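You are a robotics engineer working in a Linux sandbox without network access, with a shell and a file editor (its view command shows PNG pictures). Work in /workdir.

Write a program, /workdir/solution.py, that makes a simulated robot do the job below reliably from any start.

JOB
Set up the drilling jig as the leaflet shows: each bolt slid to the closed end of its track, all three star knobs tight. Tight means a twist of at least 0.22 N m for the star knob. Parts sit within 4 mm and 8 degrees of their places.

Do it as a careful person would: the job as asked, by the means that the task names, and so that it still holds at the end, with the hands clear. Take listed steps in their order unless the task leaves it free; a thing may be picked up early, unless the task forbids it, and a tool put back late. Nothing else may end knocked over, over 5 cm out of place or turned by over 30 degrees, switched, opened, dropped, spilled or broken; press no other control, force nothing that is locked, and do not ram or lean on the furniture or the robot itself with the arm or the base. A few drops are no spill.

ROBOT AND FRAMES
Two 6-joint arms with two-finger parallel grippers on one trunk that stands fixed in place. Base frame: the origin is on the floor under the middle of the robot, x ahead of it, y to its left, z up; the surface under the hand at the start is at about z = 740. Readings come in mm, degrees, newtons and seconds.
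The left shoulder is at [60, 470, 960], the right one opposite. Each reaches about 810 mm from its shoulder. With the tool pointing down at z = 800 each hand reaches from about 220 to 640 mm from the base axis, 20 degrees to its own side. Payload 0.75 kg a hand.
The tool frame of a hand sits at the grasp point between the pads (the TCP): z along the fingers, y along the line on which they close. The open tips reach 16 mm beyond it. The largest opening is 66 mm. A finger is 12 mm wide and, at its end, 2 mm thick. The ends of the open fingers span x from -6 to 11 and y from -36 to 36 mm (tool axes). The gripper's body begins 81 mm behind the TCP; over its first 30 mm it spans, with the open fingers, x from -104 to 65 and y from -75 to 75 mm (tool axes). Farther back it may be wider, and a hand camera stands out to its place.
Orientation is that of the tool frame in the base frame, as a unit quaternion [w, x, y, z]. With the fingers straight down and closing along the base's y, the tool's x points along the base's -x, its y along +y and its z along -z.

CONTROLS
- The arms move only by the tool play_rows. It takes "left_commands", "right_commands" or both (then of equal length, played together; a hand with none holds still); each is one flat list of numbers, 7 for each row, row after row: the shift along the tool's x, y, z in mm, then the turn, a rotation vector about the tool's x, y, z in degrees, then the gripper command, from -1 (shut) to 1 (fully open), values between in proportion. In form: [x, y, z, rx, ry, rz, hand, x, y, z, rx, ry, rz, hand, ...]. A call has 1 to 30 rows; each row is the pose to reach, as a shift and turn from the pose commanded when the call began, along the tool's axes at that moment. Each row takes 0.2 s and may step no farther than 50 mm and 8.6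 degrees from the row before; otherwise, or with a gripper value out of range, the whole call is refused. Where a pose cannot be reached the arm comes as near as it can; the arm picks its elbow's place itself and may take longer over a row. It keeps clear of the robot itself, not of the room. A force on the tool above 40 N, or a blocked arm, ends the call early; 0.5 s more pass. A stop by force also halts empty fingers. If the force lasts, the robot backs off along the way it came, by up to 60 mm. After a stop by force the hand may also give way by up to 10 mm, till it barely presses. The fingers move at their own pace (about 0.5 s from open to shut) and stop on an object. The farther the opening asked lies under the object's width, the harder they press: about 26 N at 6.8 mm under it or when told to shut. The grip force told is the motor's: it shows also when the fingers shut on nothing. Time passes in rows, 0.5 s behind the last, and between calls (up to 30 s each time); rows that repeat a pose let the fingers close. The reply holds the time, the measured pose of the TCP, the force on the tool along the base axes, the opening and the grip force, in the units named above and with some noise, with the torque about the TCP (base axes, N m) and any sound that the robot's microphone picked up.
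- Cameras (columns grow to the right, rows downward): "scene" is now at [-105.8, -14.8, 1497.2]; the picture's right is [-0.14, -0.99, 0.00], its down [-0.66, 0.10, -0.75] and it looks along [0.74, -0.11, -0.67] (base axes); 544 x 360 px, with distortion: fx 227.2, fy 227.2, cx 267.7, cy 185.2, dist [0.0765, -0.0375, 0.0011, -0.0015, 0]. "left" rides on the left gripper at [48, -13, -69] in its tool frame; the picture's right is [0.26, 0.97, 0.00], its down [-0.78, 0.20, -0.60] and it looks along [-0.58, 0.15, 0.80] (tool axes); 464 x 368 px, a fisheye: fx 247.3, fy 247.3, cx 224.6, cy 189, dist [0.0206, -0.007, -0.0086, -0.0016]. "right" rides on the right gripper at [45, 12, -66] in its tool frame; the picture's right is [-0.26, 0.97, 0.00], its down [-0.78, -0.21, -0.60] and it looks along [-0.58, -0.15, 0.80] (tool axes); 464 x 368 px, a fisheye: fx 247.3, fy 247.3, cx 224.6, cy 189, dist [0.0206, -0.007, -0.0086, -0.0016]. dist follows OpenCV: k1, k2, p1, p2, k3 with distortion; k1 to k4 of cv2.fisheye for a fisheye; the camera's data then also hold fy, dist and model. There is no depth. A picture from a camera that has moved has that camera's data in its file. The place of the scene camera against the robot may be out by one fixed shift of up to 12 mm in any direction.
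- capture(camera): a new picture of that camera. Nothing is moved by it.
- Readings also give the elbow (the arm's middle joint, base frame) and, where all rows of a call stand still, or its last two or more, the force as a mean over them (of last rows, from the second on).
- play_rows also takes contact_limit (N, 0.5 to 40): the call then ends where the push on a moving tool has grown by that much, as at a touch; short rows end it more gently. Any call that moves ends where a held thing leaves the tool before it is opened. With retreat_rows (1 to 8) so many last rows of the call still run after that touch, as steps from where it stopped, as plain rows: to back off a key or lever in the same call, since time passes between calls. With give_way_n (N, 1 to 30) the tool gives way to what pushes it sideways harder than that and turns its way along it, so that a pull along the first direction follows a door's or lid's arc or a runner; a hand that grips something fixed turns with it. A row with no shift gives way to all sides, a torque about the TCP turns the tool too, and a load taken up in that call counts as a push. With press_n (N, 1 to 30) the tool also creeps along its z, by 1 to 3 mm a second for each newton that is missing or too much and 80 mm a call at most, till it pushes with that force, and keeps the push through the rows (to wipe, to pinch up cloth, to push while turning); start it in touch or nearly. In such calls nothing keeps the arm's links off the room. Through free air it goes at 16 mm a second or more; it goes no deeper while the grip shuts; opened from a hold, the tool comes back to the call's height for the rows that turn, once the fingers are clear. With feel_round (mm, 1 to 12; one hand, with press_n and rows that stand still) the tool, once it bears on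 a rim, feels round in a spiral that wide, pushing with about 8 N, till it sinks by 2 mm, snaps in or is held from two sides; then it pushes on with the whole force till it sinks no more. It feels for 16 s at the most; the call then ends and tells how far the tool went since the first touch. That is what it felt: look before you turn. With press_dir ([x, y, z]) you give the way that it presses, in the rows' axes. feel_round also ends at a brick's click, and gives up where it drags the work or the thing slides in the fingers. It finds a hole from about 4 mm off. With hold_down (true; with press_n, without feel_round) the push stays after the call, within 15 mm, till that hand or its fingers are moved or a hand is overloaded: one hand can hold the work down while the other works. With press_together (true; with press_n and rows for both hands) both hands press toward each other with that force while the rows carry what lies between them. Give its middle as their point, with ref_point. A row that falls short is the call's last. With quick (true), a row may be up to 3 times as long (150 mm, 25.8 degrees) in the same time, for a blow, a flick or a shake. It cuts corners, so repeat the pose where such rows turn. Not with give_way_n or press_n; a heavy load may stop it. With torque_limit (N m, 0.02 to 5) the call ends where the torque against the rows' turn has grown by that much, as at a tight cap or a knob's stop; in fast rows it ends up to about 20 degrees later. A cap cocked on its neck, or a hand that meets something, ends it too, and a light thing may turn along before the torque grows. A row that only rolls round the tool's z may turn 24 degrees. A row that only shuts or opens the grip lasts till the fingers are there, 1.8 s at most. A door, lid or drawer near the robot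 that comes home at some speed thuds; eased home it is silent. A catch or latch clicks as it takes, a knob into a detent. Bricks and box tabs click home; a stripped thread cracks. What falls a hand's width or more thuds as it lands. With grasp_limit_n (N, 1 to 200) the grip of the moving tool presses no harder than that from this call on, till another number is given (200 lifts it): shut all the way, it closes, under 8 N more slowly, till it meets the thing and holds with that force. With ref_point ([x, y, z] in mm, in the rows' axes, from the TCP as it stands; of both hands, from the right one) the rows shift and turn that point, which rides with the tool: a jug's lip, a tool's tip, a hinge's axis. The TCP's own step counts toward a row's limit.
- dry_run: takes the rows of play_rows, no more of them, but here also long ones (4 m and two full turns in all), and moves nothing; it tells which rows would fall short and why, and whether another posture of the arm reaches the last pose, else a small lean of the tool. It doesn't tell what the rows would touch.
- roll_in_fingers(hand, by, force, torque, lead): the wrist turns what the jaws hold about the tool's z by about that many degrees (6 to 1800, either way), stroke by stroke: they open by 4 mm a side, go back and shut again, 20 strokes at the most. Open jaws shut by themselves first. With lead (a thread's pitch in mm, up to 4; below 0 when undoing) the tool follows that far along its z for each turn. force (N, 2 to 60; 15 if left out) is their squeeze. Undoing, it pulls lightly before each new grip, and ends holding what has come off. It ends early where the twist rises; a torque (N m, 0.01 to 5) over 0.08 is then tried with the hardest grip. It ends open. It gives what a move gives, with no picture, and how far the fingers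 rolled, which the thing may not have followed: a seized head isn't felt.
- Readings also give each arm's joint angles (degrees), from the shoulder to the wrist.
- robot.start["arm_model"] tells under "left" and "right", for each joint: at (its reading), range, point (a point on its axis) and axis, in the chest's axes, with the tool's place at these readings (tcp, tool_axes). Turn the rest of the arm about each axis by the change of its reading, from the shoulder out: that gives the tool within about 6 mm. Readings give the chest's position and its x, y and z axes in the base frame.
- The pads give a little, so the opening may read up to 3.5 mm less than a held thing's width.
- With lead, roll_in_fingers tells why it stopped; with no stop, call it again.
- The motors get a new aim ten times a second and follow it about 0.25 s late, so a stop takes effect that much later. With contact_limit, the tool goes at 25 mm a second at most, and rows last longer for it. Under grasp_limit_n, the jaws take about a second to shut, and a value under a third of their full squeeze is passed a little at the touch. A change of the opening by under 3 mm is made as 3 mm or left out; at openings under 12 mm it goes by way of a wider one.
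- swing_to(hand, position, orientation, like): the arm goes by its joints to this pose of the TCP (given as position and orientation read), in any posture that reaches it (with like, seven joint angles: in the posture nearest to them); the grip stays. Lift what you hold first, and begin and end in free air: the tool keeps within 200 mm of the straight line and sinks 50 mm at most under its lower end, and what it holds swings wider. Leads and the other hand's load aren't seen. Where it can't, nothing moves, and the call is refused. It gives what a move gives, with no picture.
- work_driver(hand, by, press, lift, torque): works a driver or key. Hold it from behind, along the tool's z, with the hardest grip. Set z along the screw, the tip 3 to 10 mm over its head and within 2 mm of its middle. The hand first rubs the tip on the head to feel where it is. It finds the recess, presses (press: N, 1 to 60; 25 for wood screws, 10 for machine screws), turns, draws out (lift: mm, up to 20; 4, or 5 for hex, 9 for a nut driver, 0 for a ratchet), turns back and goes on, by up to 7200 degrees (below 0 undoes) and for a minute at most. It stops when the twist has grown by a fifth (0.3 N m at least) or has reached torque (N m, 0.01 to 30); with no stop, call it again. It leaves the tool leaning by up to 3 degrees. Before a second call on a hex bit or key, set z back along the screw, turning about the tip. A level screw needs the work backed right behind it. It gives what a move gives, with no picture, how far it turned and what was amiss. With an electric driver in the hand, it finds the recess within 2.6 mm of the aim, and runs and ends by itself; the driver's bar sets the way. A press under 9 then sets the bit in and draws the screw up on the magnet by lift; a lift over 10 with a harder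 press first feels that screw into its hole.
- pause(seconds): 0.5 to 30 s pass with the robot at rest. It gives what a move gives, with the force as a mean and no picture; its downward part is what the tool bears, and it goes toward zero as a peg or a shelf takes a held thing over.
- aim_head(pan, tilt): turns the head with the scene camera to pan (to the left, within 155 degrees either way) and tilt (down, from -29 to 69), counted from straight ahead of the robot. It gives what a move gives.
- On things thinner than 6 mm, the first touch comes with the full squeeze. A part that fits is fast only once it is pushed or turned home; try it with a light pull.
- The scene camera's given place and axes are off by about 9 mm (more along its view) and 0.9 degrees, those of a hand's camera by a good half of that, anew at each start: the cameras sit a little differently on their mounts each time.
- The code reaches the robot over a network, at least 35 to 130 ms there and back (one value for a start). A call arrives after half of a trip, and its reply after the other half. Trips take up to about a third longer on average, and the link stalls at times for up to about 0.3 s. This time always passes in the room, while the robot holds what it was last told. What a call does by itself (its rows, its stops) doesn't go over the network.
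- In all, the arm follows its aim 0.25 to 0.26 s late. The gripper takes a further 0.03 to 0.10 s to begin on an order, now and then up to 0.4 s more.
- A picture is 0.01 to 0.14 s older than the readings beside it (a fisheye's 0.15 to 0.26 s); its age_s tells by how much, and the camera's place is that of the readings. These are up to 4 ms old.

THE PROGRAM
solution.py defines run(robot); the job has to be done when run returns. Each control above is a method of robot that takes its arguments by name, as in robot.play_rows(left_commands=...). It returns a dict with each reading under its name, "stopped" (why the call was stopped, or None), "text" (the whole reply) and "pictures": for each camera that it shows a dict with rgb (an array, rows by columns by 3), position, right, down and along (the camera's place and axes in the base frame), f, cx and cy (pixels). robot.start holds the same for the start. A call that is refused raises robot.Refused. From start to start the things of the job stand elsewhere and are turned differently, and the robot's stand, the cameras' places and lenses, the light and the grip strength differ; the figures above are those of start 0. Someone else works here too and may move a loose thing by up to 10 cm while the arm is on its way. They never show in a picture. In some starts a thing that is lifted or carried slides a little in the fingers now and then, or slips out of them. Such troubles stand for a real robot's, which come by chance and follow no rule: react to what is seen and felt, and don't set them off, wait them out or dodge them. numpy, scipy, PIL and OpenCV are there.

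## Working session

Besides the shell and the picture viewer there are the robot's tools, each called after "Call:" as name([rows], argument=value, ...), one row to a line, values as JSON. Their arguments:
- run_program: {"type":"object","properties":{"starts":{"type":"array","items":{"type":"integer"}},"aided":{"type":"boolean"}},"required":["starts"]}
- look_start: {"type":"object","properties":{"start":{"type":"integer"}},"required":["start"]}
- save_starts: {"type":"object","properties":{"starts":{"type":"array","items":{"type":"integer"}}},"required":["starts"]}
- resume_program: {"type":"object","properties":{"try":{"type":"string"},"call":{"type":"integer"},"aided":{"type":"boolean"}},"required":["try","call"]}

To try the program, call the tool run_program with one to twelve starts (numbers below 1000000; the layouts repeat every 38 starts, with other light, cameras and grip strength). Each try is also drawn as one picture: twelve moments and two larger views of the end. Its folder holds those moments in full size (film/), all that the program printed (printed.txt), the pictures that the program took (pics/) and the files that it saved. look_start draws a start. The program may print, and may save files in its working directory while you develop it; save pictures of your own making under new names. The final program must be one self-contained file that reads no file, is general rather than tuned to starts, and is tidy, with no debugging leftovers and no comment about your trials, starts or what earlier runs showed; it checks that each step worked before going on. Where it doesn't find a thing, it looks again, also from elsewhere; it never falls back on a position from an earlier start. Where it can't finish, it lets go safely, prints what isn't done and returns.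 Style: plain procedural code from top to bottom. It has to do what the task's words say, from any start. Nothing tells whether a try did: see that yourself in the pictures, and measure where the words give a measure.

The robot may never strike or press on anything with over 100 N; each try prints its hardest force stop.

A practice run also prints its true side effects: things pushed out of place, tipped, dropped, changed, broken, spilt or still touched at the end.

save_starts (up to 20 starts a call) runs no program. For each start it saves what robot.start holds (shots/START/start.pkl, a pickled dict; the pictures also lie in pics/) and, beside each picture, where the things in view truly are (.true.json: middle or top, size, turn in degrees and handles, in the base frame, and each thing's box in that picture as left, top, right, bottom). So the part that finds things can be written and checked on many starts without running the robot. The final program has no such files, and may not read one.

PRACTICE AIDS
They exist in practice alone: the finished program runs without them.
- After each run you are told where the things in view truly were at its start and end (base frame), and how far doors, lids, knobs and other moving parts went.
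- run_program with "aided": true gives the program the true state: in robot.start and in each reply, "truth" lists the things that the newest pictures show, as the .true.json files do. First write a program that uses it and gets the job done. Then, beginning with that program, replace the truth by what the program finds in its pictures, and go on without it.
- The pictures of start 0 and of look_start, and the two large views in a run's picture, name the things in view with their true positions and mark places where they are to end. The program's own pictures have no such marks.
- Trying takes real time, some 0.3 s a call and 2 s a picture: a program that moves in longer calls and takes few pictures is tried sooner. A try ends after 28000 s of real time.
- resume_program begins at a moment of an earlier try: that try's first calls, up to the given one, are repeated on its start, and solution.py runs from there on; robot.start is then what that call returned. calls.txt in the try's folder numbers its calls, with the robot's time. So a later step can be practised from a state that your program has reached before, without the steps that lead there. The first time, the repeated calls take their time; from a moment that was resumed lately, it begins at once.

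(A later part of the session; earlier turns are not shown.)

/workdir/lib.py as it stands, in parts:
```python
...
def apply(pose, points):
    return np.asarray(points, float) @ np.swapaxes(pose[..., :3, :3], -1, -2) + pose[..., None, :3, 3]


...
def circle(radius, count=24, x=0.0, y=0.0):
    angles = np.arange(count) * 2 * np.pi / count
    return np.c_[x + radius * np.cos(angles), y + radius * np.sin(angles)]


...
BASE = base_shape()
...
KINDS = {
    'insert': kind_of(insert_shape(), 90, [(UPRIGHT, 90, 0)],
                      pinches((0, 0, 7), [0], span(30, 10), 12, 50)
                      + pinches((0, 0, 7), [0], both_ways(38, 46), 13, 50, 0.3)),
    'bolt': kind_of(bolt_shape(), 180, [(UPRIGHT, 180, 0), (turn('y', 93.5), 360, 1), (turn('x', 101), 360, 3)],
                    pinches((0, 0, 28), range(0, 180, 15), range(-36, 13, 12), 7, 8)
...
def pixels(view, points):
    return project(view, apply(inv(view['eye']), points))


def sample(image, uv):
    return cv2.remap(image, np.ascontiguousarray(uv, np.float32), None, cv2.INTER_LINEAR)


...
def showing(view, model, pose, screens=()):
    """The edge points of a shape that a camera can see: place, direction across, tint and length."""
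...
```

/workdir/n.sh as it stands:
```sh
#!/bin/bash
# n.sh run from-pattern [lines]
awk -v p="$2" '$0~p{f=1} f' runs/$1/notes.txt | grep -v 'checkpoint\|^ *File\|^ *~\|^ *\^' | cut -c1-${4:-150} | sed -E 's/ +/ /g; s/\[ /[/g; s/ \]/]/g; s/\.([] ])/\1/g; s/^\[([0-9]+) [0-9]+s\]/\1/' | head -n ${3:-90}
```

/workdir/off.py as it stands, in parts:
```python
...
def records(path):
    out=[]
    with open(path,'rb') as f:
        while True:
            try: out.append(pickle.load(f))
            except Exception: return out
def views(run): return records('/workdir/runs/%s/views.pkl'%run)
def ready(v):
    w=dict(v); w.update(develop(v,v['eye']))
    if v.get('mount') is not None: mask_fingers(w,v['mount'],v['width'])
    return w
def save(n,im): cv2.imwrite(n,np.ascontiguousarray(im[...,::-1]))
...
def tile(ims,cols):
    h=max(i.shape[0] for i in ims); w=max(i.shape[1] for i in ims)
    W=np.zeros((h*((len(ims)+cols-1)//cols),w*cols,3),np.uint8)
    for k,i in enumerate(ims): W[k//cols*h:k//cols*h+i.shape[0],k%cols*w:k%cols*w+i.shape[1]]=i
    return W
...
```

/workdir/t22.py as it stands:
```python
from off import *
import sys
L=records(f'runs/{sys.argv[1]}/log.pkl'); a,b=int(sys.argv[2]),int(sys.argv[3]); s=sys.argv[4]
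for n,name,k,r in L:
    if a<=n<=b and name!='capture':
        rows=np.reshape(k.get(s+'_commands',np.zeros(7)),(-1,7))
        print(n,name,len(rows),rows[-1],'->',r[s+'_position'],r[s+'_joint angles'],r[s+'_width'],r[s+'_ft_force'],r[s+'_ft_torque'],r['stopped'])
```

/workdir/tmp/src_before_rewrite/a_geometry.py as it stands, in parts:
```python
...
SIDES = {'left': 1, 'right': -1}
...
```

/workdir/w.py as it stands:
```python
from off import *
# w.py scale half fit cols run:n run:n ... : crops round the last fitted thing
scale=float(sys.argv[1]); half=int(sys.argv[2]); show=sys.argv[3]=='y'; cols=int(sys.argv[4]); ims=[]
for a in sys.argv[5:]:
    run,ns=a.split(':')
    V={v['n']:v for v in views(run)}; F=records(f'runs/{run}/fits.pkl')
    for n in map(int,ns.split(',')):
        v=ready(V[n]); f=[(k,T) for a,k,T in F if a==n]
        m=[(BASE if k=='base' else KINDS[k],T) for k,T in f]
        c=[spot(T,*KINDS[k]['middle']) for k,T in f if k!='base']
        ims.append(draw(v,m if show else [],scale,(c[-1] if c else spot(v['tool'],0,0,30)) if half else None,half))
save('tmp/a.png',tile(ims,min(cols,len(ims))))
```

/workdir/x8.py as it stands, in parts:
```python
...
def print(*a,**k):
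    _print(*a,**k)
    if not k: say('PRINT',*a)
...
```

```bash
cd /workdir; python w.py 1.2 0 y 2 028_start6:728,735 028_start9:422,431; awk '/^\[(728|735) /' runs/028_start6/notes.txt | cut -c1-150 | sed -E 's/ +/ /g';  awk '/^\[(422|431) /' runs/028_start9/notes.txt | cut -c1-150 | sed -E 's/ +/ /g'
```

```text
[728 1105s] base [-1.3 5.2 0.3 -1.3 -0.5 -1.6] m 0.83
[728 1105s] fence [ 1.2 0.1 -0.7 0. -0.1 0.1] 0.8
[728 1105s] stop [ 0.9 0.3 -0.6 0.1 -0.1 -0.5] 0.75
[728 1105s] knob [-0.3 -0.1 3.1 0.1 0.6 44.7] 0.59 [-0.6 0.2]
[735 1120s] base [-1.8 -1.6 0.9 -1.1 -0.4 -1.4] m 0.71
[735 1120s] fence [ 1.4 5.7 -1.1 -0.1 -0.1 0. ] 0.66
[735 1120s] stop [ 0.9 0.3 0. 0. 0. -0.5] 0.29
[735 1120s] knob [ 1.9 -0.4 -1.5 -0.1 -0.1 7.2] 0.13 [ 1.4 -5.9]
[735 1120s] PRINT Trouble: the third knob is not on its bolt
[422 660s] load knob w 33.3 moved [-0.1 -0.1 0.1 0.4 0.1 -0. ] m 0.77
[422 660s] base [ 2. 0.7 0.2 0.4 -0.3 -0.7] m 0.68
[422 660s] fence [ 0.2 5.9 -0.4 0.1 0.1 0.6] 0.7
[422 660s] hover 0 0 0 [-1.8 -1. -0.6 0.5 0.4 0. ]
[431 672s] base [ 1.6 1.1 -1.2 -0.2 -0.2 1.1] m 0.78
[431 672s] fence [ 0.9 6.5 0.3 -0.1 -0.1 0.3] 0.31
[431 672s] knob [ 0.3 -0.9 -0.1 0.1 0.2 56.8] 0.1 [1. 6.1]
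[431 672s] PRINT Trouble: the second knob is not on its bolt
```

View /workdir/tmp/a.png

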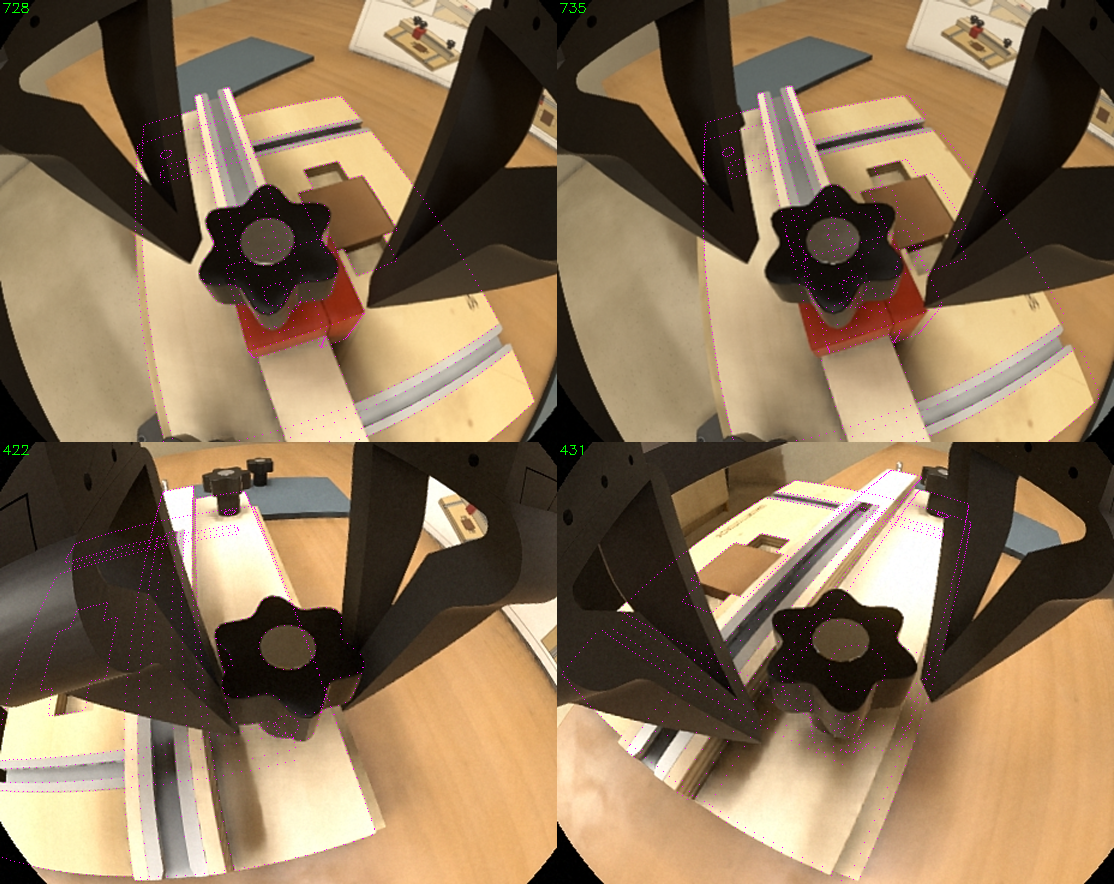

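```bash
cd /workdir; cat off.py; cat > t23.py <<'EOF'
from off import *
import sys
ims=[]
for a in sys.argv[1:]:
    run,n=a.split(':'); n=int(n)
    V={v['n']:v for v in views(run)}; F=records(f'runs/{run}/fits.pkl')
    v=ready(V[n]); im=cv2.resize(v['rgb'],None,fx=1.7,fy=1.7,interpolation=cv2.INTER_CUBIC)
    f=[(k,T) for a,k,T in F if a==n]
    for k,T in f:
        if k not in('base','fence'): continue
        scr=[p@inv(T2) for k2,T2 in f if k2!=k and k2!='base' for p in KINDS[k2]['solids']]
        at=showing(v,BASE if k=='base' else KINDS[k],T,scr)[0]
        uv=pixels(v,apply(T,at)); fr=sample(v['free'],uv[None])[0]>0.9
        for p in uv[fr]: cv2.circle(im,tuple(np.round((p+.5)*1.7-.5).astype(int)),1,(255,0,0) if k=='base' else (0,0,255),-1)
    ims.append(im)
save('tmp/a.png',tile(ims,2))
EOF
python t23.py 028_start6:735 028_start9:431
```

```text
from lib import *
import pickle,sys,time,glob,json
np.set_printoptions(precision=1,suppress=True,linewidth=200)
def records(path):
    out=[]
    with open(path,'rb') as f:
        while True:
            try: out.append(pickle.load(f))
            except Exception: return out
def views(run): return records('/workdir/runs/%s/views.pkl'%run)
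def ready(v):
    w=dict(v); w.update(develop(v,v['eye']))
    if v.get('mount') is not None: mask_fingers(w,v['mount'],v['width'])
    return w
def save(n,im): cv2.imwrite(n,np.ascontiguousarray(im[...,::-1]))
def draw(v,mts=(),scale=1.,around=None,half=60,mask=False):
    im=v['rgb'].copy()
    if mask: im[v['free']<.5]=im[v['free']<.5]//2+np.uint8([0,0,100])
    im=cv2.resize(im,None,fx=scale,fy=scale,interpolation=cv2.INTER_CUBIC)
    for m,T in mts:
        at=showing(v,m,T)[0]
        for u in pixels(v,apply(T,at)) if len(at) else []:
            x,y=np.round((u+.5)*scale-.5).astype(int)
            if 0<=x<im.shape[1]-1 and 0<=y<im.shape[0]-1: im[y:y+1+(scale>2),x:x+1+(scale>2)]=(0,255,0) if scale>1.2 else (255,0,255)
    if around is not None:
        u=(pixels(v,np.array([around],float))[0]*scale).astype(int); h=int(half*scale)
        im=cv2.getRectSubPix(im,(2*h,2*h),(float(u[0]),float(u[1])))
    im=np.ascontiguousarray(im[::-1,::-1] if v['model']=='fisheye' else im)
    cv2.putText(im,str(v.get('n','')),(2,12),0,.45,(0,255,0))
    return im
def tile(ims,cols):
    h=max(i.shape[0] for i in ims); w=max(i.shape[1] for i in ims)
    W=np.zeros((h*((len(ims)+cols-1)//cols),w*cols,3),np.uint8)
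    for k,i in enumerate(ims): W[k//cols*h:k//cols*h+i.shape[0],k%cols*w:k%cols*w+i.shape[1]]=i
    return W
def rectify(v,o,eu,ev,ur,vr,res,step=0):
    U,V=np.meshgrid(np.arange(ur[0],ur[1],res),np.arange(vr[1],vr[0],-res))
    uv=pixels(v,np.array(o)+U[...,None]*np.array(eu)+V[...,None]*np.array(ev)).astype(np.float32)
    im=cv2.remap(v['rgb'],uv,None,cv2.INTER_CUBIC); g=im.copy()
    if step:
        for u in np.arange(np.ceil(ur[0]/step)*step,ur[1],step):
            x=int(round((u-ur[0])/res)); cv2.line(g,(x,0),(x,im.shape[0]),(0,0,255),1); cv2.putText(im,'%g'%u,(x+2,10),0,.35,(0,255,0))
        for w in np.arange(np.ceil(vr[0]/step)*step,vr[1],step):
            y=int(round((vr[1]-w)/res)); cv2.line(g,(0,y),(im.shape[1],y),(0,0,255),1); cv2.putText(im,'%g'%w,(0,y-2),0,.35,(0,255,0))
    return cv2.addWeighted(g,.25,im,.75,0)
def truth(s):
    seen={}
    for c in ('scene','left','right'):
        for t in json.load(open(f'/workdir/shots/{s%38}/pics/000_{c}.true.json'))['things']: seen[(t['name'],tuple(t['centre']))]=t
    return list(seen.values())
```

View /workdir/tmp/a.png

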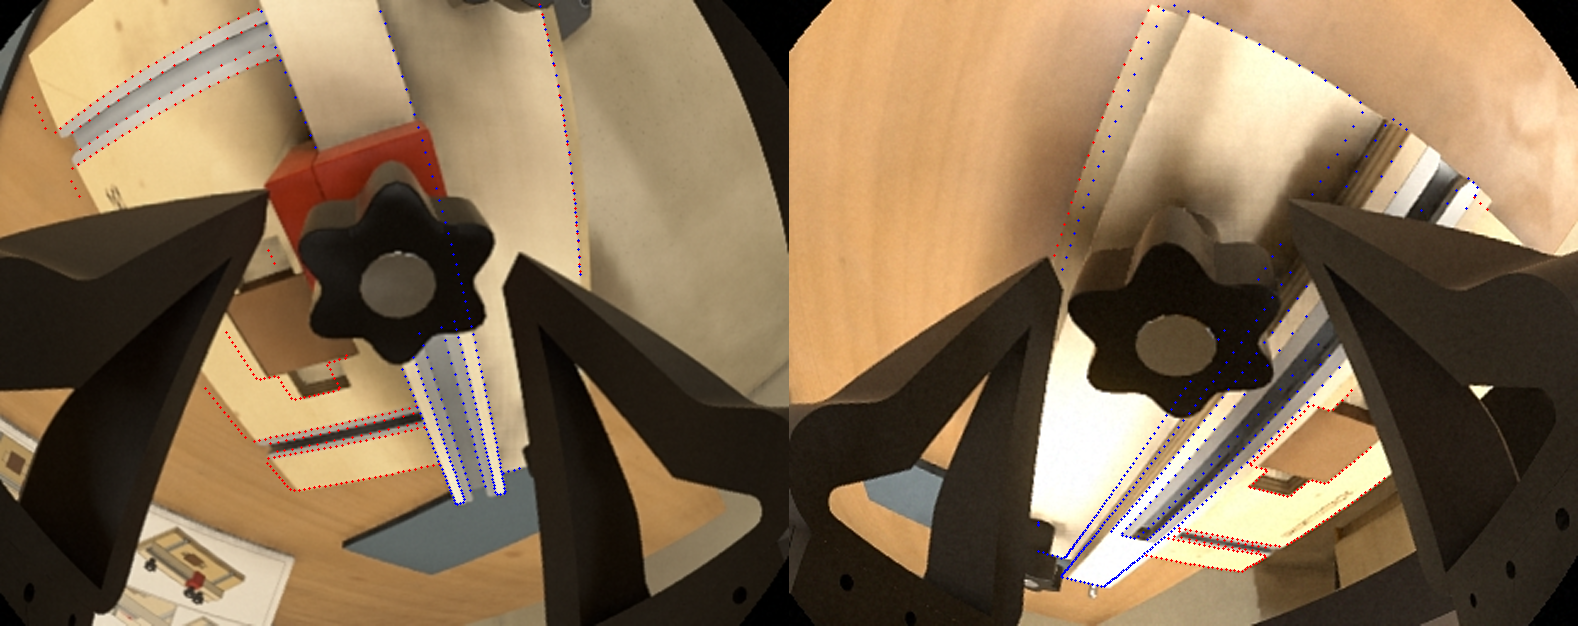

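```bash
cd /workdir; cat > t24.py <<'EOF'
from off import *
rows=[]
for p in sorted(glob.glob('runs/02*/log.pkl')):
    for n,name,k,r in records(p):
        if name!='play_rows': continue
        for s in SIDES:
            if s+'_commands' in k and s+'_joint angles' in r:
                rows.append((r[s+'_joint angles'][3],norm(r[s+'_ft_force']),bool(r['stopped'] and 'force' in r['stopped']),r[s+'_joint angles'][5]))
rows=np.array(rows)
for a in range(15,100,5):
    m=(rows[:,0]>=a)&(rows[:,0]<a+5)
    if m.any(): print(a,m.sum(),np.percentile(rows[m,1],[50,90,99,100]),int(rows[m,2].sum()))
EOF
python t24.py; sed -n 85,143p src/a_geometry.py; cat src/f_survey.py
```

```text
15 4 [ 9.2 11.5 11.8 11.8] 0
20 17 [10.8 21.5 33.4 35.5] 0
25 73 [13.  20.4 33.1 33.8] 1
30 63 [19.2 29.6 39.  39.8] 3
35 249 [10.  20.6 26.4 27.8] 0
40 337 [11.5 20.6 23.3 25.1] 0
45 403 [10.7 19.4 21.4 23.8] 0
50 822 [ 6.5 16.7 22.7 34.8] 0
55 1117 [13.2 16.3 19.  25.6] 0
60 555 [ 8.7 15.2 18.  22.8] 0
65 379 [ 8.8 14.3 17.2 22.6] 0
70 380 [ 8.3 12.9 15.1 19. ] 0
75 445 [ 5.7 12.4 16.3 17.1] 0
80 382 [ 9.2 25.9 38.7 39.2] 10
85 526 [ 6.4 11.4 22.4 30.2] 0
90 440 [ 6.7 10.5 14.7 19.4] 0
95 361 [ 7.4 10.4 14.4 23.5] 0

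def lattice(*axes):
    return np.stack(np.meshgrid(*axes, indexing='ij'), -1).reshape(-1, len(axes)).astype(float)


def span(half, step):
    return np.arange(-half, half + step / 2, step)


# ---------------------------------------------------------------- arm kinematics

ELBOW_OFFSET, UPPER_ARM, FOREARM, HAND = 59.5, 300.0, 300.0, 199.75
JOINT_LOW = np.array([-120, -60, 25, -150, 14, -168])
JOINT_HIGH = np.array([120, 68, 150, 150, 116, 168])


def shoulder(side):
    return np.array([60.0, 470.0 * SIDES[side], 960.0])


def forward(side, q):
    """The tool's pose at six joint angles."""
    return (shift(*shoulder(side)) @ turn('z', q[0]) @ turn('y', q[1]) @ shift(ELBOW_OFFSET, 0, UPPER_ARM)
            @ turn('y', q[2]) @ shift(z=FOREARM) @ turn('z', q[3]) @ turn('y', q[4]) @ turn('z', q[5])
            @ shift(z=HAND))


def inverse(side, poses):
    """The joint angles for one tool pose or a stack of them; out of reach the elbow comes out straight."""
    x, y, z = np.moveaxis(spot(poses, z=-HAND) - shoulder(side), -1, 0)
    upper, out = np.hypot(ELBOW_OFFSET, UPPER_ARM), np.hypot(x, y)
    far, slope, swing = np.hypot(out, z), np.arctan2(out, z), np.arctan2(y, x)
    lift = slope - np.arccos(np.clip((upper ** 2 + far ** 2 - FOREARM ** 2) / (2 * upper * far), -1, 1))
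    lift -= np.arctan2(ELBOW_OFFSET, UPPER_ARM)
    pitch = slope + np.arccos(np.clip((FOREARM ** 2 + far ** 2 - upper ** 2) / (2 * FOREARM * far), -1, 1))
    cs, ss, cp, sp = np.cos(swing), np.sin(swing), np.cos(pitch), np.sin(pitch)
    axes = np.array([[cs * cp, ss * cp, -sp], [-ss, cs, 0 * cs], [cs * sp, ss * sp, cp]])
    wrist = np.einsum('ik...,...kj->ij...', axes, poses[..., :3, :3])
    return np.degrees(np.stack([swing, lift, pitch - lift, np.arctan2(wrist[1, 2], wrist[0, 2]),
                                np.arccos(np.clip(wrist[2, 2], -1, 1)), np.arctan2(wrist[2, 1], -wrist[2, 0])], -1))


def true_pose(side, errors, q):
    """The tool's pose once six joint offsets and a shift of the shoulder are allowed for."""
    return shift(*errors[6:]) @ forward(side, q + errors[:6])


def joints_for(arm, poses):
    return inverse(arm['side'], shift(*-arm['errors'][6:]) @ poses) - arm['errors'][:6]


def strain(arm, poses):
    """How awkward tool poses are for an arm: 0 is easy, infinite is out of reach."""
    q = joints_for(arm, poses)
    margin = np.minimum(q - JOINT_LOW, JOINT_HIGH - q)
    cost = (np.maximum(1 - margin / [10, 6, 20, 70, 20, 40], 0) ** 2).sum(-1)
    return np.where((margin > 0).all(-1), cost, np.inf)


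# ---------------------------------------------------------------- what lies where

CELL, MAP_ORIGIN, MAP_SIZE = 2.0, np.array([100.0, -760.0]), (420, 760)
COUNTS = {'insert': 1, 'bolt': 3, 'fence': 1, 'knob': 3, 'stop': 1}
GRAIN = {'insert': 4.0, 'bolt': 2.0, 'fence': 4.0, 'knob': 3.0, 'stop': 3.5}
CONVINCING = {'insert': 0.36, 'bolt': 0.2, 'fence': 0.36, 'knob': 0.32, 'stop': 0.4}


def cells(points):
    return np.clip(np.round((points[..., :2] - MAP_ORIGIN) / CELL), 0, np.subtract(MAP_SIZE, 1)).astype(np.int32)


def height_at(heights, points):
    index = cells(np.asarray(points))
    return heights[index[..., 0], index[..., 1]]


def footprint(points):
    layer = np.zeros(MAP_SIZE, np.uint8)
    return cv2.fillConvexPoly(layer, cv2.convexHull(np.ascontiguousarray(cells(points)[:, ::-1])), 1) > 0


def widen(heights, radius):
    return cv2.dilate(heights, cv2.getStructuringElement(cv2.MORPH_ELLIPSE, (2 * int(radius / CELL) + 1,) * 2))


def height_map(cell, parts, with_base=True):
    """The height of the table, the fixtures, the base and some parts, seen from above."""
    heights = np.full(MAP_SIZE, TABLE, np.float32)
    if with_base:
        sunk = [(box(x - 6, x + 6, -100, TRACK_END, 0, 0), 0.5) for x in (-TRACK_X, TRACK_X)]
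        sunk += [(box(-x, x, -y, y, 0, 0) + [*POCKET, 0], POCKET_DEPTH) for x, y in ((48, 19), (27, 27))]
        for outline, depth in [(BASE['bodies'][0], 0)] + sunk:
            heights[footprint(apply(cell['base'], outline))] = TABLE + BASE_TOP - depth
    things = [(FIXTURES[name], pose) for name, pose in cell['fixtures'].items()]
    for model, pose in things + [(KINDS[part['kind']], part['pose']) for part in parts]:
        for body in model['bodies']:
            points = apply(pose, body)
            heights = np.maximum(heights, footprint(points) * np.float32(points[:, 2].max()))
    return heights


def others(cell, part=None):
    """The parts that lie about or are fitted, except one."""
    return [other for other in cell['parts'] if other is not part and other['state'] != 'held']


def screens_of(cell, but=None):
    """The solids of all parts but one, in the room's frame."""
    return [planes @ inv(part['pose']) for part in cell['parts'] if part is not but
            for planes in KINDS[part['kind']]['solids']]


def clearness(view, points, margin=10):
    """How well a view shows some points: 0 where they are hidden or outside it."""
    free = cv2.erode(view['free'], np.ones((2 * margin + 1,) * 2, np.uint8), borderValue=0)
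    uv = np.clip(pixels(view, points), -1, 1000)
    return sample(free, uv[:, None])[:, 0] * (200 / norm(points - spot(view['eye']), axis=1)) ** 4


def corner_strength(view):
    du, dv = view['slopes']
    weight = cv2.erode(view['free'], np.ones((5, 5), np.uint8)) / ((du * du + dv * dv).sum(2) + 0.04 ** 2)
    a, b, c = (cv2.GaussianBlur(x.sum(2) * weight, (0, 0), 6) for x in (du * du, du * dv, dv * dv))
    return (a + c) / 2 - np.hypot((a - c) / 2, b)


def redness(view):
    return cv2.GaussianBlur(np.maximum(view['tone'][..., 2] - 0.55, 0) * view['free'], (0, 0), 10)


def leads(cell, views, cue, count):
    """The places over the table where a cue is strongest."""
    points = lattice(np.arange(cell['edge'] + 25, 800, 5), span(580, 5), [TABLE + 20])
    points = points[height_at(height_map(cell, []), points) < TABLE + 60]
    weights = np.array([clearness(view, points) for view in views])
    values = np.array([sample(cue(view), pixels(view, points)[:, None])[:, 0] for view in views])
    strength = (weights * values).sum(0) / (weights.sum(0) + 0.15)
    found = []
    while len(found) < count and strength.max() > 0.02:
        found.append(points[strength.argmax()])
        strength[norm(points - found[-1], axis=1) < 28] = 0
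    return found


def weigh(views, kind, pose, screens=()):
    """Fit a part from a rough pose; its match is taken view by view, as views never quite agree."""
    model, grain = KINDS[kind], GRAIN[kind] * (1.6 if len(views) == 1 else 1)
    prior = belief(pose, model['middle'], [8, 8, 3, 8, 8, 15])
    pose = refine(views, model, pose, prior, (3 * grain, 2 * grain, grain + 1, 3), screens=screens)['pose']
    prior = belief(pose, model['middle'], [2] * 6)
    fits = [refine([view], model, pose, prior, (4, 3, 2), screens=screens) for view in views]
    return {'kind': kind, 'pose': pose, 'state': 'loose', 'match': np.mean([(fit['match'], fit['all round']) for fit in fits])}


def recognise(cell, views, kind, point, radius, but=None):
    """The best fit of a part of one kind that lies, in any way, within a radius of a point."""
    shown = [clearness(view, np.array([point]), 12)[0] + 1e-9 for view in views]
    views = [views[k] for k in np.argsort(shown)[::-1][:2] if shown[k] > 0.2 * max(shown)]
    ground = height_map(cell, [part for part in others(cell, but) if part['kind'] in ('fence', 'insert')])
    shifts = lattice(span(radius, GRAIN[kind]), span(radius, GRAIN[kind]), [0])
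    shifts = shifts[norm(shifts, axis=1) <= radius * 1.15]
    shifts[:, 2] = height_at(ground, shifts + point) - height_at(ground, point)
    poses = shift(*point[:2], height_at(ground, point)) @ resting(kind, 5 if kind == 'fence' else 15)[0]
    guesses = sweep(views, KINDS[kind], poses, shifts, 0.75 * GRAIN[kind], 4)
    parts = [weigh(views, kind, pose) for _, pose in guesses]
    for part in parts:
        part['match'] *= any(clearness(view, centre(part)[None], 8)[0] > 0.05 for view in views)
    return max(parts, key=lambda part: part['match'])


def missing(cell, kind):
    return COUNTS[kind] - sum(part['kind'] == kind for part in cell['parts'])


def taken(cell, point, margin):
    """Whether a point lies at a small part that is known already, or where a closer look showed nothing."""
    places = [centre(part) for part in others(cell) if part['kind'] != 'fence'] + cell['false leads']
    return any(norm((place - point)[:2]) < margin for place in places)


def explain(cell, views):
    """Fit the large things to some views; return copies of the views without those things' edges."""
    spread, reaches = [12, 12, 3, 1, 1, 4], (20, 14, 9, 6, 4, 3)
    for name, pose in cell['fixtures'].items():
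        fit = refine(views, FIXTURES[name], pose, spread, reaches, screens=screens_of(cell))
        if fit['all round'] > 0.1:
            cell['fixtures'][name] = flat(*fit['pose'][:2, 3], heading(fit['pose']))
    things = [(FIXTURES[name], pose) for name, pose in cell['fixtures'].items()] + [(BASE, cell['base'])]
    for part in others(cell):
        if part['kind'] == 'fence':
            if part['state'] == 'loose':
                part['pose'] = refine(views, KINDS['fence'], part['pose'], spread, reaches)['pose']
            things.append((KINDS['fence'], part['pose']))
    edges = [apply(pose, np.r_[model['at'], np.array(convex(model['bodies'][0], ANY, 4))[:, :3]]) for model, pose in things]
    sheet = apply(cell['fixtures']['leaflet'], FIXTURES['leaflet']['at'])
    plain = []
    for view in views:
        unknown = np.ones(view['free'].shape, np.uint8)
        for u, v in pixels(view, np.concatenate(edges)).round().astype(int):
            cv2.circle(unknown, (u, v), 4, 0, -1)
        cv2.fillPoly(unknown, [pixels(view, sheet).round().astype(np.int32)], 0)
        plain.append(dict(view, slopes=[slope * unknown[..., None] for slope in view['slopes']]))
    return plain


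def gather(cell, views):
    """Add the missing small parts that some views show to the list of parts."""
    plain = explain(cell, views)
    tiles = lattice(np.arange(cell['edge'] + 60, 720, 70), span(560, 70), [TABLE])
    shown = np.max([clearness(view, tiles) for view in views], 0)
    tiles = [tiles[k] for k in np.argsort(tiles[:, 1]) if shown[k] > 0.2]
    corners = leads(cell, plain, corner_strength, 12)
    for kind, places, radius in (('fence', tiles, 44), ('stop', leads(cell, views, redness, 2), 21), ('knob', corners, 18),
                                 ('bolt', corners, 22), ('insert', tiles, 44)):
        found = []
        for point in places:
            if sum(part['match'] > CONVINCING[kind] + 0.15 for part in found) >= missing(cell, kind):
                break
            if places is tiles or not taken(cell, point, 26):
                part = recognise(cell, plain if places is tiles else views, kind, point, radius)
                rivals = [other['match'] for other in found if norm(centre(other) - centre(part)) < 20]
                if part['match'] > max(rivals + [CONVINCING[kind]]) and not taken(cell, centre(part), 18):
                    found = [other for other in found if norm(centre(other) - centre(part)) >= 20] + [part]
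        cell['parts'] += sorted(found, key=lambda part: -part['match'])[:missing(cell, kind)]


def table_edge(view):
    """How far ahead the table begins."""
    model = shape(line([0, -450, 0], [0, 450, 0], [1, 0, 0], BRIGHT, 80))
    steps = sweep([view], model, [flat(300, 0, yaw) for yaw in span(6, 1)], lattice(span(120, 3), [0], [0]), 5, 6)
    return max(pose[0, 3] for score, pose in steps if score >= 0.65 * steps[0][0])


def find_large_things(cell, view):
    """Find the boards, the leaflet, the fence and the table's edge; the base shows how far off the camera is."""
    base = in_scene(view, BASE, spot(cell['base']), heading(cell['base']) + span(6, 3))['pose']
    view = dict(view, eye=shift(*spot(cell['base']) - spot(base)) @ view['eye'])
    for name, middle in (('knob board', (500, 300)), ('fence board', (500, -300)), ('leaflet', (820, 0))):
        cell['fixtures'][name] = in_scene(view, FIXTURES[name], (*middle, TABLE), range(-130, -49, 5))['pose']
    cell['edge'] = table_edge(view)
    fit = in_scene(view, KINDS['fence'], (490, -250, TABLE + BOARD_TOP), range(0, 360, 6))
    if missing(cell, 'fence') and fit['match'] > CONVINCING['fence']:
        cell['parts'].append({'kind': 'fence', 'pose': fit['pose'], 'state': 'loose', 'match': fit['match']})
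```

```bash
cd /workdir; ./n.sh 028_start6 'STEP the second bolt' 75 110 | grep -v 'load bolt'; ./n.sh 028_start1 'STEP the third bolt' 62 110 | grep -v 'load bolt\| base '
```

```text
174 STEP the second bolt
174 take bolt left cost 2.13 grip 20 lean 36.37 to None
177 loose bolt True [574.4 270.7 766.9] moved [1.4 -6.4 -4.4 0.8 0.6 -2.9] m 0.49 tilt 0.1
183 took True w 6.1
185 base [3.1 -0.5 -0.3 -0.2 -0.4 0] m 0.91
191 base [0.6 0.4 -0.3 0.1 -0.4 -0.1] m 0.81
192 near [0.3 -3.8 5.7 -0.4 -0.4 0.5]
195 near [-1.5 1.7 7.6 -1.3 -0.4 0.1]
198 base [-1.4 0.7 -0.9 -0.4 -0.4 0.7] m 0.75
198 entered [-0.9 14.3 8.9 -0.3 -0.5 -0.7]
203 base [0.2 0.9 -0.1 -0 -0.3 -0] m 0.86
204 near [-1.8 -0.6 3.6 -1.4 0.7 0.1]
207 near [-1.3 2.7 5 -1.8 0 -0]
208 enter [-0.7 3.2 2.9 -2 -0 -0] 2.49
209 enter [-0.7 3.2 2.6 -2 -0.1 0] 3.66
212 base [-4.2 8.4 -0.3 -1 -1 3.8] m 0.74
212 entered [-0.9 1.7 2.8 -1 0.2 -3.7]
217 base [0.1 -0.1 -0 -0.1 -0.3 0.1] m 0.83
218 near [-1.6 -3.4 10.7 -3.1 -0.4 -0.4]
221 near [0.7 2.3 6.5 -3.2 -0.7 0.6]
222 enter [0.6 2.1 6.3 -3.5 -0.7 0.4] 4.4
225 base [-0.1 0.2 -0.7 -0.4 -0.5 -0] m 0.75
225 entered [1.2 15.6 9.6 -2.9 -0.6 0.6]
230 base [-0.2 1.4 -0.4 -0 -0.3 -0.1] m 0.87
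231 near [-0.8 -3.7 8.2 -0.5 0.4 -0.1]
233 near [1.2 3.1 6.6 -0.9 -0.1 0.3]
236 base [-0.2 -1.1 -0.7 -0.3 -0.4 0.1] m 0.77
236 entered [2.1 18 9.3 -0.6 0.2 0]
241 base [-0 0.3 -0 -0.1 -0.3 -0] m 0.86
242 near [0.2 -2.6 0.5 -0.3 -0 0]
243 near [-1.1 2.6 4.1 -1 -0.1 0.2]
244 enter [-0.8 2.8 2.2 -1.2 -0.1 -0.1] 2.37
245 enter [-0.8 3 1.8 -1.3 -0.1 -0.2] 3.48
248 base [-4 6.9 0.1 -1 -1 3.1] m 0.79
248 entered [-1 1.6 1.9 -0.2 0.8 -2.8]
253 base [-0.2 0.4 -0.3 -0.2 -0.3 0.1] m 0.9
254 near [-0.4 -2.1 7.9 -2.6 -0 -0.3]
257 near [-0.2 2.3 6.1 -2.9 0.2 0.4]
260 base [0.2 -0.3 -0.6 -0.3 -0.4 -0] m 0.76
260 entered [0.8 16.4 9.3 -2.7 0.2 0.6]
261 PRINT Trouble: the second bolt does not enter its track
269 base [-3.3 1.2 0.7 0.2 0.1 0.1] m 0.9
269 place cost 3.67 staying 3.18
269 STEP the first bolt
269 push 0 0.51 2.0
272 base [-1.8 -2.4 -0.2 -0.2 0.4 -0.1] m 0.82
272 in track [0.1 -0.9 0 0.2 0.1 -0] 0.53
272 true insert [20 -42 20] -180 0; bolt [-99 67 38] -180 0;
272 STEP the second bolt
272 take bolt left cost 1.11 grip 16 lean 24.03 to None
275 loose bolt True [579.7 266 766.9] moved [-1.4 -1.3 -0.1 0.1 -0 -0] m 0.54 tilt 0.12
282 took True w 6.1
284 base [5.3 1.5 -0.6 -0.4 -0.2 -0.2] m 0.89
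288 base [-0.4 -0.4 -1.2 -0.1 -0.3 0.2] m 0.83
289 near [0.4 -1.1 -14.9 1 1.5 1.7]
292 near [-1 1.3 -11.6 0.4 1.3 -0.3]
295 base [-4.5 9.3 0.1 -0.4 -0.7 3.7] m 0.44
295 entered [-2.6 0.8 -11.4 0.6 1.5 -4.3]
301 base [-0.4 -0.1 -0.3 -0.3 -0.4 -0.1] m 0.86
302 near [-1.2 -4.7 6.7 -0.5 -1 -1.6]
305 near [1.5 3.6 4.1 -0.3 -1.1 0.2]
308 base [-0.8 4.1 0.3 -0.9 -1.1 1.6] m 0.83
308 entered [0.6 4 6.9 -0.2 -0.4 -1.3]
481 STEP the third bolt
481 take bolt left cost 1.03 grip 1 lean 24.32 to None
484 loose bolt True [457.9 386.6 770] moved [1.6 -0.8 0.9 0.5 0.3 0.1] m 0.49 tilt 0.02
492 took True w 6.2
494 fence [-0.6 1.1 -0.6 -0.1 0.2 0.5] 0.59
499 fence [-0.8 1 -0.7 -0.1 0.1 0.8] 0.59
500 near [1.2 -3.2 7.3 0.3 0 -0.5]
503 near [-1.3 0.9 4.6 -0 0.4 -0.1]
506 fence [-1.3 1.1 -1.2 -0.2 0.3 0.3] 0.55
506 entered [-1.3 16 8.5 0.2 0.3 0.3]
511 fence [-0.6 1.2 -0.7 -0.1 0.1 0.5] 0.61
512 near [-0.7 -3.1 6.4 -0.7 0.4 0.3]
515 near [0 2.5 3.6 -0.9 0.1 -0.2]
516 enter [0.3 2.9 3.1 -0.9 -0.3 -0.3] 1.88
517 enter [0.3 3.1 2 -1 -0.3 -0.4] 2.27
518 enter [0.4 3.3 1.7 -1.2 -0.4 -0.2] 3.48
521 fence [-0.4 1.1 -0.6 -0.1 0.1 0.4] 0.56
521 entered [-3.2 4.1 3.1 -1.4 -0.5 -0.4]
526 fence [-0.6 1.2 -0.6 -0.1 0.1 0.5] 0.61
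527 near [-0.1 -4.3 7.1 -0.7 -1.8 0.8]
530 near [0.9 0.4 6 -0.9 -1.8 -0.4]
531 enter [0.1 0.7 5.2 -1.2 -1.9 -0.4] 2.79
532 enter [-0.2 1 2.9 -1 -1.8 -0.6] 1.99
533 enter [-0.2 2.7 -0.5 -0.9 -1.7 -0.6] 0.07
536 fence [-0.5 1 -0.6 -0.1 0.1 0.6] 0.57
536 entered [-3.1 7.1 1 -1.3 -1.8 -0.9]
543 fence [-0.6 1.1 -1 -0.2 0.1 0.5] 0.6
544 near [2.1 -5.2 7.4 -0.8 -0.3 -0.1]
547 near [-1.9 1.3 4 -1.3 0.4 -0.1]
548 enter [-1.2 2.2 1.8 -1.1 0.3 -0.1] 0.77
549 enter [-0.7 2 1.3 -1.2 0.1 -0.3] 1.77
550 enter [-0.6 2 1.3 -1.2 0.1 -0.3] 3.27
553 fence [-0.4 1.2 -0.4 -0 0.1 0.5] 0.6
553 entered [-1.1 11.9 0 -1 0.2 0.2]
555 push 0 0.58 24.08
558 fence [-1.3 0.7 0 0.1 0 0.5] 0.32
558 in track [-0.1 -192.1 -0 0.2 -0.1 0] 0.32
569 fence [-1.1 0.3 -0.3 0.1 -0 0.5] 0.39
575 fence [0 0.6 0.6 0.2 -0 0.4] 0.48
575 in track [0.1 1.7 -0 0.1 0.1 0] 0.38
575 true insert [20 -42 20] 0 0; fence [-1 49 42] 1 0; bolt [99 69 39] 175 0; bolt [-40 23 70] 8
575 STEP the stop
575 take stop right cost 5.91 grip 65 lean 1.26 to (array([376.2, -163.1, 760.1]), 44)
579 loose stop True [519.6 -294.3 759.6] moved [-0.9 -0.9 -0.2 0.4 1 0.7] m 0.78 tilt 44.15
584 took True w 35.4
```

```bash
cd /workdir; python t22.py 028_start6 283 295 left | cut -c1-190;  python t22.py 028_start6 186 197 left | cut -c1-190; ./n.sh 028_start6 '^.282 ' 8 120
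```

```text
283 play_rows 13 [-209.3  -18.7   87.1   -2.4   -0.    -6.5   -1. ] -> [554.6, 30.9, 806.5] [38.0, 68.4, 0.0, 25.8, 12.9, 68.3, -50.4] 6.1 [-8.9, 8.4, 2.4] [0.01, 0.11, -0.13] None
285 play_rows 2 [ 2.6  1.7  7.  -0.1  1.7 -1.1 -1. ] -> [556.7, 31.8, 801.8] [38.0, 70.6, 0.0, 22.3, 12.1, 70.1, -49.0] 6.1 [-12.2, 8.9, 1.3] [-0.06, -0.06, -0.12] None
286 play_rows 5 [14.6 -8.2 22.9  1.4  1.4 -0.4 -1. ] -> [551.4, 37.4, 771.9] [38.0, 71.1, 0.0, 26.6, 11.9, 67.0, -49.1] 6.1 [8.1, -7.3, 0.4] [0.07, 0.04, 0.07] None
287 play_rows 1 [ 0.5 -1.1  7.4  0.  -0.7  0.7 -1. ] -> [551.9, 36.3, 768.2] [38.0, 71.1, 0.0, 27.3, 12.2, 65.8, -49.9] 6.1 [4.2, -3.3, 3.5] [0.1, 0.11, 0.06] None
289 play_rows 1 [-3.   2.9 -2.8 -0.5 -0.3 -0.2 -1. ] -> [552.4, 35.1, 768.0] [38.0, 71.1, 0.0, 27.6, 12.6, 65.2, -50.1] 6.1 [10.2, -7.8, 0.0] [0.07, 0.13, 0.04] None
290 play_rows 1 [-0.6 -1.1 -0.   0.3 -0.2  2.  -1. ] -> [551.9, 34.9, 768.0] [38.0, 71.0, 0.0, 27.8, 12.7, 65.1, -51.8] 6.1 [11.3, -7.4, 0.8] [0.1, 0.09, 0.1] None
291 play_rows 1 [-0.2 -0.4 -0.   0.1 -0.1  0.1 -1. ] -> [551.5, 34.2, 768.1] [38.0, 71.0, 0.0, 27.8, 12.9, 65.2, -52.1] 6.1 [2.5, -1.8, 0.6] [0.02, -0.09, 0.14] None
292 play_rows 2 [ -4.2  -0.7 -14.1  -0.6  -0.8   0.4  -1. ] -> [548.9, 35.3, 771.2] [38.0, 69.2, 0.0, 30.8, 13.3, 64.0, -52.8] 6.1 [16.8, -13.5, -4.8] [0.06, -0.03, 0.07] None
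293 play_rows 2 [ 1.3 -2.2 -1.   0.1 -0.   0.1 -1. ] -> [548.1, 35.7, 772.3] [38.0, 68.3, 0.0, 32.6, 13.4, 63.0, -53.0] 6.1 [18.1, -14.2, -4.9] [0.06, 0.02, 0.1] None
294 play_rows 8 [  7.8 -11.7  -3.7   0.2  -0.1   0.4  -1. ] -> [536.0, 44.7, 773.4] [38.0, 62.5, 0.0, 44.0, 14.3, 57.8, -55.2] 6.1 [16.5, -11.7, -4.5] [0.06, -0.04, 0.03] None
186 play_rows 2 [-4.8  7.7 -9.9 -1.  -3.  -1.5 -1. ] -> [575.2, 15.3, 800.0] [36.3, 64.4, 0.0, 39.5, 24.3, 48.1, -52.2] 6.1 [16.7, -12.6, -4.4] [0.09, 0.09, 0.04] None
187 play_rows 1 [-5.  -6.  -0.2  0.3 -0.6  1.  -1. ] -> [573.7, 14.4, 802.2] [36.3, 63.5, 0.0, 41.2, 25.4, 46.8, -53.9] 6.1 [16.3, -11.6, -5.4] [0.09, 0.08, 0.03] None
188 play_rows 1 [11.1 -6.  14.2  1.   1.2 -0.6 -1. ] -> [570.4, 11.4, 800.5] [36.7, 64.0, 0.0, 40.5, 25.1, 47.6, -53.7] 6.1 [-13.4, 11.1, 2.0] [-0.04, -0.03, -0.07] None
189 play_rows 3 [ 7.6 -2.5  8.1  0.3  0.3  0.2 -1. ] -> [570.6, 11.9, 791.5] [36.7, 64.8, 0.0, 40.4, 25.2, 46.9, -53.7] 6.1 [-10.3, 7.7, 2.5] [0.02, -0.01, 0.1] None
190 play_rows 1 [ 0.   1.7 -0.  -0.5  0.   0.2 -1. ] -> [570.1, 11.3, 790.3] [36.7, 65.4, 0.0, 39.6, 25.2, 47.6, -53.7] 6.1 [-13.9, 10.1, 3.1] [-0.05, -0.03, 0.06] None
192 play_rows 2 [ -9.6   6.6 -17.8  -1.1  -1.3   0.2  -1. ] -> [570.1, 14.0, 792.2] [36.7, 63.8, 0.0, 42.4, 25.1, 45.6, -54.1] 6.1 [17.0, -11.5, -5.4] [0.1, 0.12, -0.02] None
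193 play_rows 1 [ 0.  -0.6 -0.   0.2  0.   0.5 -1. ] -> [569.4, 13.5, 792.1] [36.7, 63.8, 0.0, 42.5, 25.5, 45.6, -55.1] 6.1 [15.8, -12.5, -5.7] [0.02, 0.02, 0.08] None
194 play_rows 1 [ 0.3  0.8 -0.  -0.2  0.1 -0.2 -1. ] -> [569.4, 13.5, 792.4] [36.7, 63.7, 0.0, 42.6, 25.5, 45.6, -55.1] 6.1 [16.6, -12.2, -5.5] [0.03, -0.02, 0.1] None
195 play_rows 3 [ 6.6 -5.4 -3.2  0.1 -0.   0.3 -1. ] -> [563.9, 16.7, 794.1] [36.7, 61.1, 0.0, 47.7, 27.0, 42.9, -56.9] 6.1 [15.7, -13.3, -5.3] [0.01, 0.04, 0.02] None
196 play_rows 2 [-0.4 -1.3 -5.1  0.   0.   0.  -1. ] -> [559.7, 21.2, 795.0] [36.7, 59.7, 0.0, 50.2, 27.3, 42.5, -57.5] 6.1 [14.2, -11.4, -5.1] [0.06, 0.12, 0.04] None
197 play_rows 5 [ 5.8 -5.1 -4.6  0.1  0.   0.1 -1. ] -> [552.7, 26.5, 795.6] [36.6, 57.3, 0.0, 54.9, 28.6, 40.4, -59.2] 6.1 [13.0, -10.4, -4.9] [0.05, 0.1, 0.0] None
282 took True w 6.1
284 load bolt w 6.1 moved [-2.9 0.5 7.4 0.2 2.7 -1.2] m 0.61
284 base [5.3 1.5 -0.6 -0.4 -0.2 -0.2] m 0.89
288 load bolt w 6.1 moved [0 -0.3 -0.1 -0.5 -0.4 2] m 0.21
288 base [-0.4 -0.4 -1.2 -0.1 -0.3 0.2] m 0.83
289 near [0.4 -1.1 -14.9 1 1.5 1.7]
292 near [-1 1.3 -11.6 0.4 1.3 -0.3]
295 base [-4.5 9.3 0.1 -0.4 -0.7 3.7] m 0.44
```

```bash
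cd /workdir; grep -l "better_place" t*.py; for f in $(grep -l "better_place" t*.py); do echo "## $f"; cat $f; done | head -80; sed -n 1,84p src/a_geometry.py | grep -n "^def \|^[A-Z]"; cat src/e_calibration.py | sed -n 1,108p
```

```text
t18.py
## t18.py
from off import *
for r in sorted(glob.glob('tmp/cell*.pkl'))[int(sys.argv[1])::2]:
    cell=pickle.load(open(r,'rb')); steps=steps_of_leaflet(); t0=time.time()
    B,c,st=better_place(cell,steps)
    print(r[-6:-4],'edge',cell['edge'],spot(cell['base'])[:2],'%.0f'%heading(cell['base']),'->',spot(B)[:2],'%.0f'%heading(B),'%.1f %.1f'%(c,st),'%.1fs'%(time.time()-t0))
    cell['base']=B; t0=time.time(); o=''
    for s in steps:
        seq=''
        m=min((plan(cell,s,p) for p in cell['parts'] if p['kind']==s['kind'] and p['state']=='loose'),key=lambda m:m['cost']); p=m['part']; c=m['cost']
        for k in range(5):
            seq+=m['arm']['side'][0]
            if m['stage'] is None: break
            p['pose']=m['stage']; m=plan(cell,s,p)
        p['pose']=B@s['way'][-1]; p['state']='fitted'; o+=' %s:%s %.1f'%(s['kind'][:2],seq,c)
    print('   ',o,'%.1fs'%(time.time()-t0),flush=True)
3:Lengths are in mm and angles in degrees. A pose is a 4 x 4 matrix in the room's frame.
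12:TABLE = 740.0
13:SIDES = {'left': 1, 'right': -1}
14:UP = np.array([0.0, 0.0, 1.0])
15:DOWN = np.diag([-1.0, 1.0, -1.0, 1.0])
24:def shift(x=0.0, y=0.0, z=0.0):
30:def turn(axis, degrees):
39:def nudge(step):
46:def gap(start, end):
52:def between(start, end, count):
58:def apply(pose, points):
62:def spot(pose, x=0.0, y=0.0, z=0.0):
66:def unit(vectors):
70:def heading(pose):
74:def tilt(pose):
78:def wrap(angle, period=360.0):
82:def flat(x, y, yaw, z=TABLE):
# ---------------------------------------------------------------- calibration

ATTITUDES = np.array([turn('z', toward) @ turn('y', -lean) @ turn('z', roll - toward) @ DOWN
                      for lean in (0, 15, 30, 45) for toward in range(0, 360 if lean else 1, 30)
                      for roll in range(0, 360, 15)])


def find_mount(arm):
    """Find where the hand's camera sits from the outline of the fingers in its picture."""
    s = SIDES[arm['side']]
    usual = shift(48, -12.5 * s, -68.5)
    u, _, v = np.linalg.svd([[0.256 * s, -0.7765, -0.5765], [0.967, 0.2065 * s, 0.152 * s], [0, -0.596, 0.803]])
    usual[:3, :3] = u @ v
    view = dict(snap(arm), eye=np.eye(4))
    model = finger_shape(arm['width'], inv(usual))
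    fit = max((refine([view], model, shift(z=z), [3, 3, 7, 0.3, 0.3, 0.3], (30, 20, 15, 10, 6, 4, 3, 3), np.eye(4))
               for z in span(18, 6)), key=lambda fit: fit['match'])
    arm['mount'] = usual @ inv(fit['pose'])
    return fit['match']


def viewpoints(arm, point, distance, floor):
    """Tool poses above a floor that show the point between the finger tips, with their strain."""
    camera = spot(arm['mount'])
    seen = camera + distance * unit(np.array([12, 0, 16]) - camera)
    poses = ATTITUDES.copy()
    poses[:, :3, 3] = point - spot(ATTITUDES, *seen)
    cost = strain(arm, poses)
    lowest = apply(poses, gripper_points(FULL_WIDTH))[..., 2].min(1)
    good = np.isfinite(cost) & (lowest > floor)
    return poses[good], cost[good]


def look_over(cell):
    picture = cell['robot'].capture(camera='scene')['pictures']['scene']
    return develop(picture, given_place(picture))


def in_scene(view, model, middle, yaws):
    """Roughly where a large thing lies, in the scene camera's view."""
    poses = [flat(*middle[:2], yaw, middle[2]) for yaw in yaws]
    return search([view], model, poses, lattice(span(176, 8), span(256, 8), [0]), 6, [20, 20, 3, 0.5, 0.5, 8], 6,
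                  (4, 3, 2, 1.5))


def solve_errors(cell):
    """Joint offsets and shoulder shifts of both arms that best explain all sightings of the base."""
    places = np.array(cell['base places'])
    sides = list(SIDES)

    def residuals(x):
        errors, now = x[:18].reshape(2, 9), x[18:].reshape(-1, 3)
        misses = [weight @ gap(true_pose(side, errors[sides.index(side)], q) @ seen, flat(*now[k]))
                  for side, q, seen, weight, k in cell['sightings']]
        return np.r_[np.ravel(misses), (errors / np.repeat([2.5, 8], [6, 3])).ravel(), ((now - places) / [25, 25, 3]).ravel()]

    start = np.r_[np.ravel([cell[side]['errors'] for side in sides]), places.ravel()]
    x = least_squares(residuals, start, loss='soft_l1', f_scale=2, max_nfev=30).x
    for side, errors in zip(sides, x[:18].reshape(2, 9)):
        cell[side]['errors'] = errors
    cell['base'] = flat(*x[-3:])


def sight_base(cell, arm, rough):
    """Look at the base and let the sighting correct the arm's model."""
    view = snap(arm)
    if rough:
        poses = [cell['base'] @ turn('z', flip + yaw) for flip in (0, 180) for yaw in span(9, 3)]
        fit = search([view], BASE, poses, lattice(span(84, 6), span(84, 6), span(30, 15)), 5,
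                     [20, 20, 20, 5, 5, 5], 10, (20, 14, 10, 6, 4, 3, 2, 2))
    else:
        poses = [cell['base'] @ turn('z', yaw) for yaw in span(4, 2)]
        fit = search([view], BASE, poses, lattice(span(21, 3), span(21, 3), span(12, 6)), 3,
                     [10, 10, 10, 3, 3, 3], 5, (14, 10, 6, 4, 3, 2, 2))
    if fit['match'] < 0.55:
        return False
    if gap(cell['base'], fit['pose'])[5] ** 2 > 90 ** 2:
        cell['base places'][-1][2] += 180
    doubt = inv(fit['information'] + 1e-3 * np.eye(6)) + np.diag(np.repeat([0.6, 0.2], 3) ** 2)
    cell['sightings'].append((arm['side'], view['q'], inv(view['tool']) @ fit['pose'],
                              np.linalg.cholesky(inv(doubt)).T, len(cell['base places']) - 1))
    solve_errors(cell)
    return True


def calibrate(cell, arm, count):
    """Sight the base from postures that differ as much as they can."""
    used = [q for side, q, *_ in cell['sightings'] if side == arm['side']]
    tried = list(used)
    for _ in range(count + 3):
        options = [viewpoints(arm, spot(cell['base'], z=BASE_TOP), distance, TABLE + 80) for distance in (175, 240)]
        poses, cost = (np.concatenate(column) for column in zip(*options))
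        cost += 0.03 * np.maximum(apply(poses, gripper_points(FULL_WIDTH))[..., 0].max(1) - cell['base'][0, 3] - 60, 0)
        q = joints_for(arm, poses)
        if used:
            cost -= np.min([norm((q - old) / [20, 25, 30, 50, 30, 150], axis=1) for old in tried], 0)
        else:
            cost += np.abs(q[:, [3, 5]]).sum(1) / 60 + sum(norm(q - old, axis=1) < 25 for old in tried)
        travel(arm, poses[cost.argmin()], TABLE + 130, rest=2)
        tried.append(arm['q'])
        if sight_base(cell, arm, len(used) < 2):
            used.append(arm['q'])
            count -= 1
            if not count:
                return
    raise Trouble('the base was not recognised')
```

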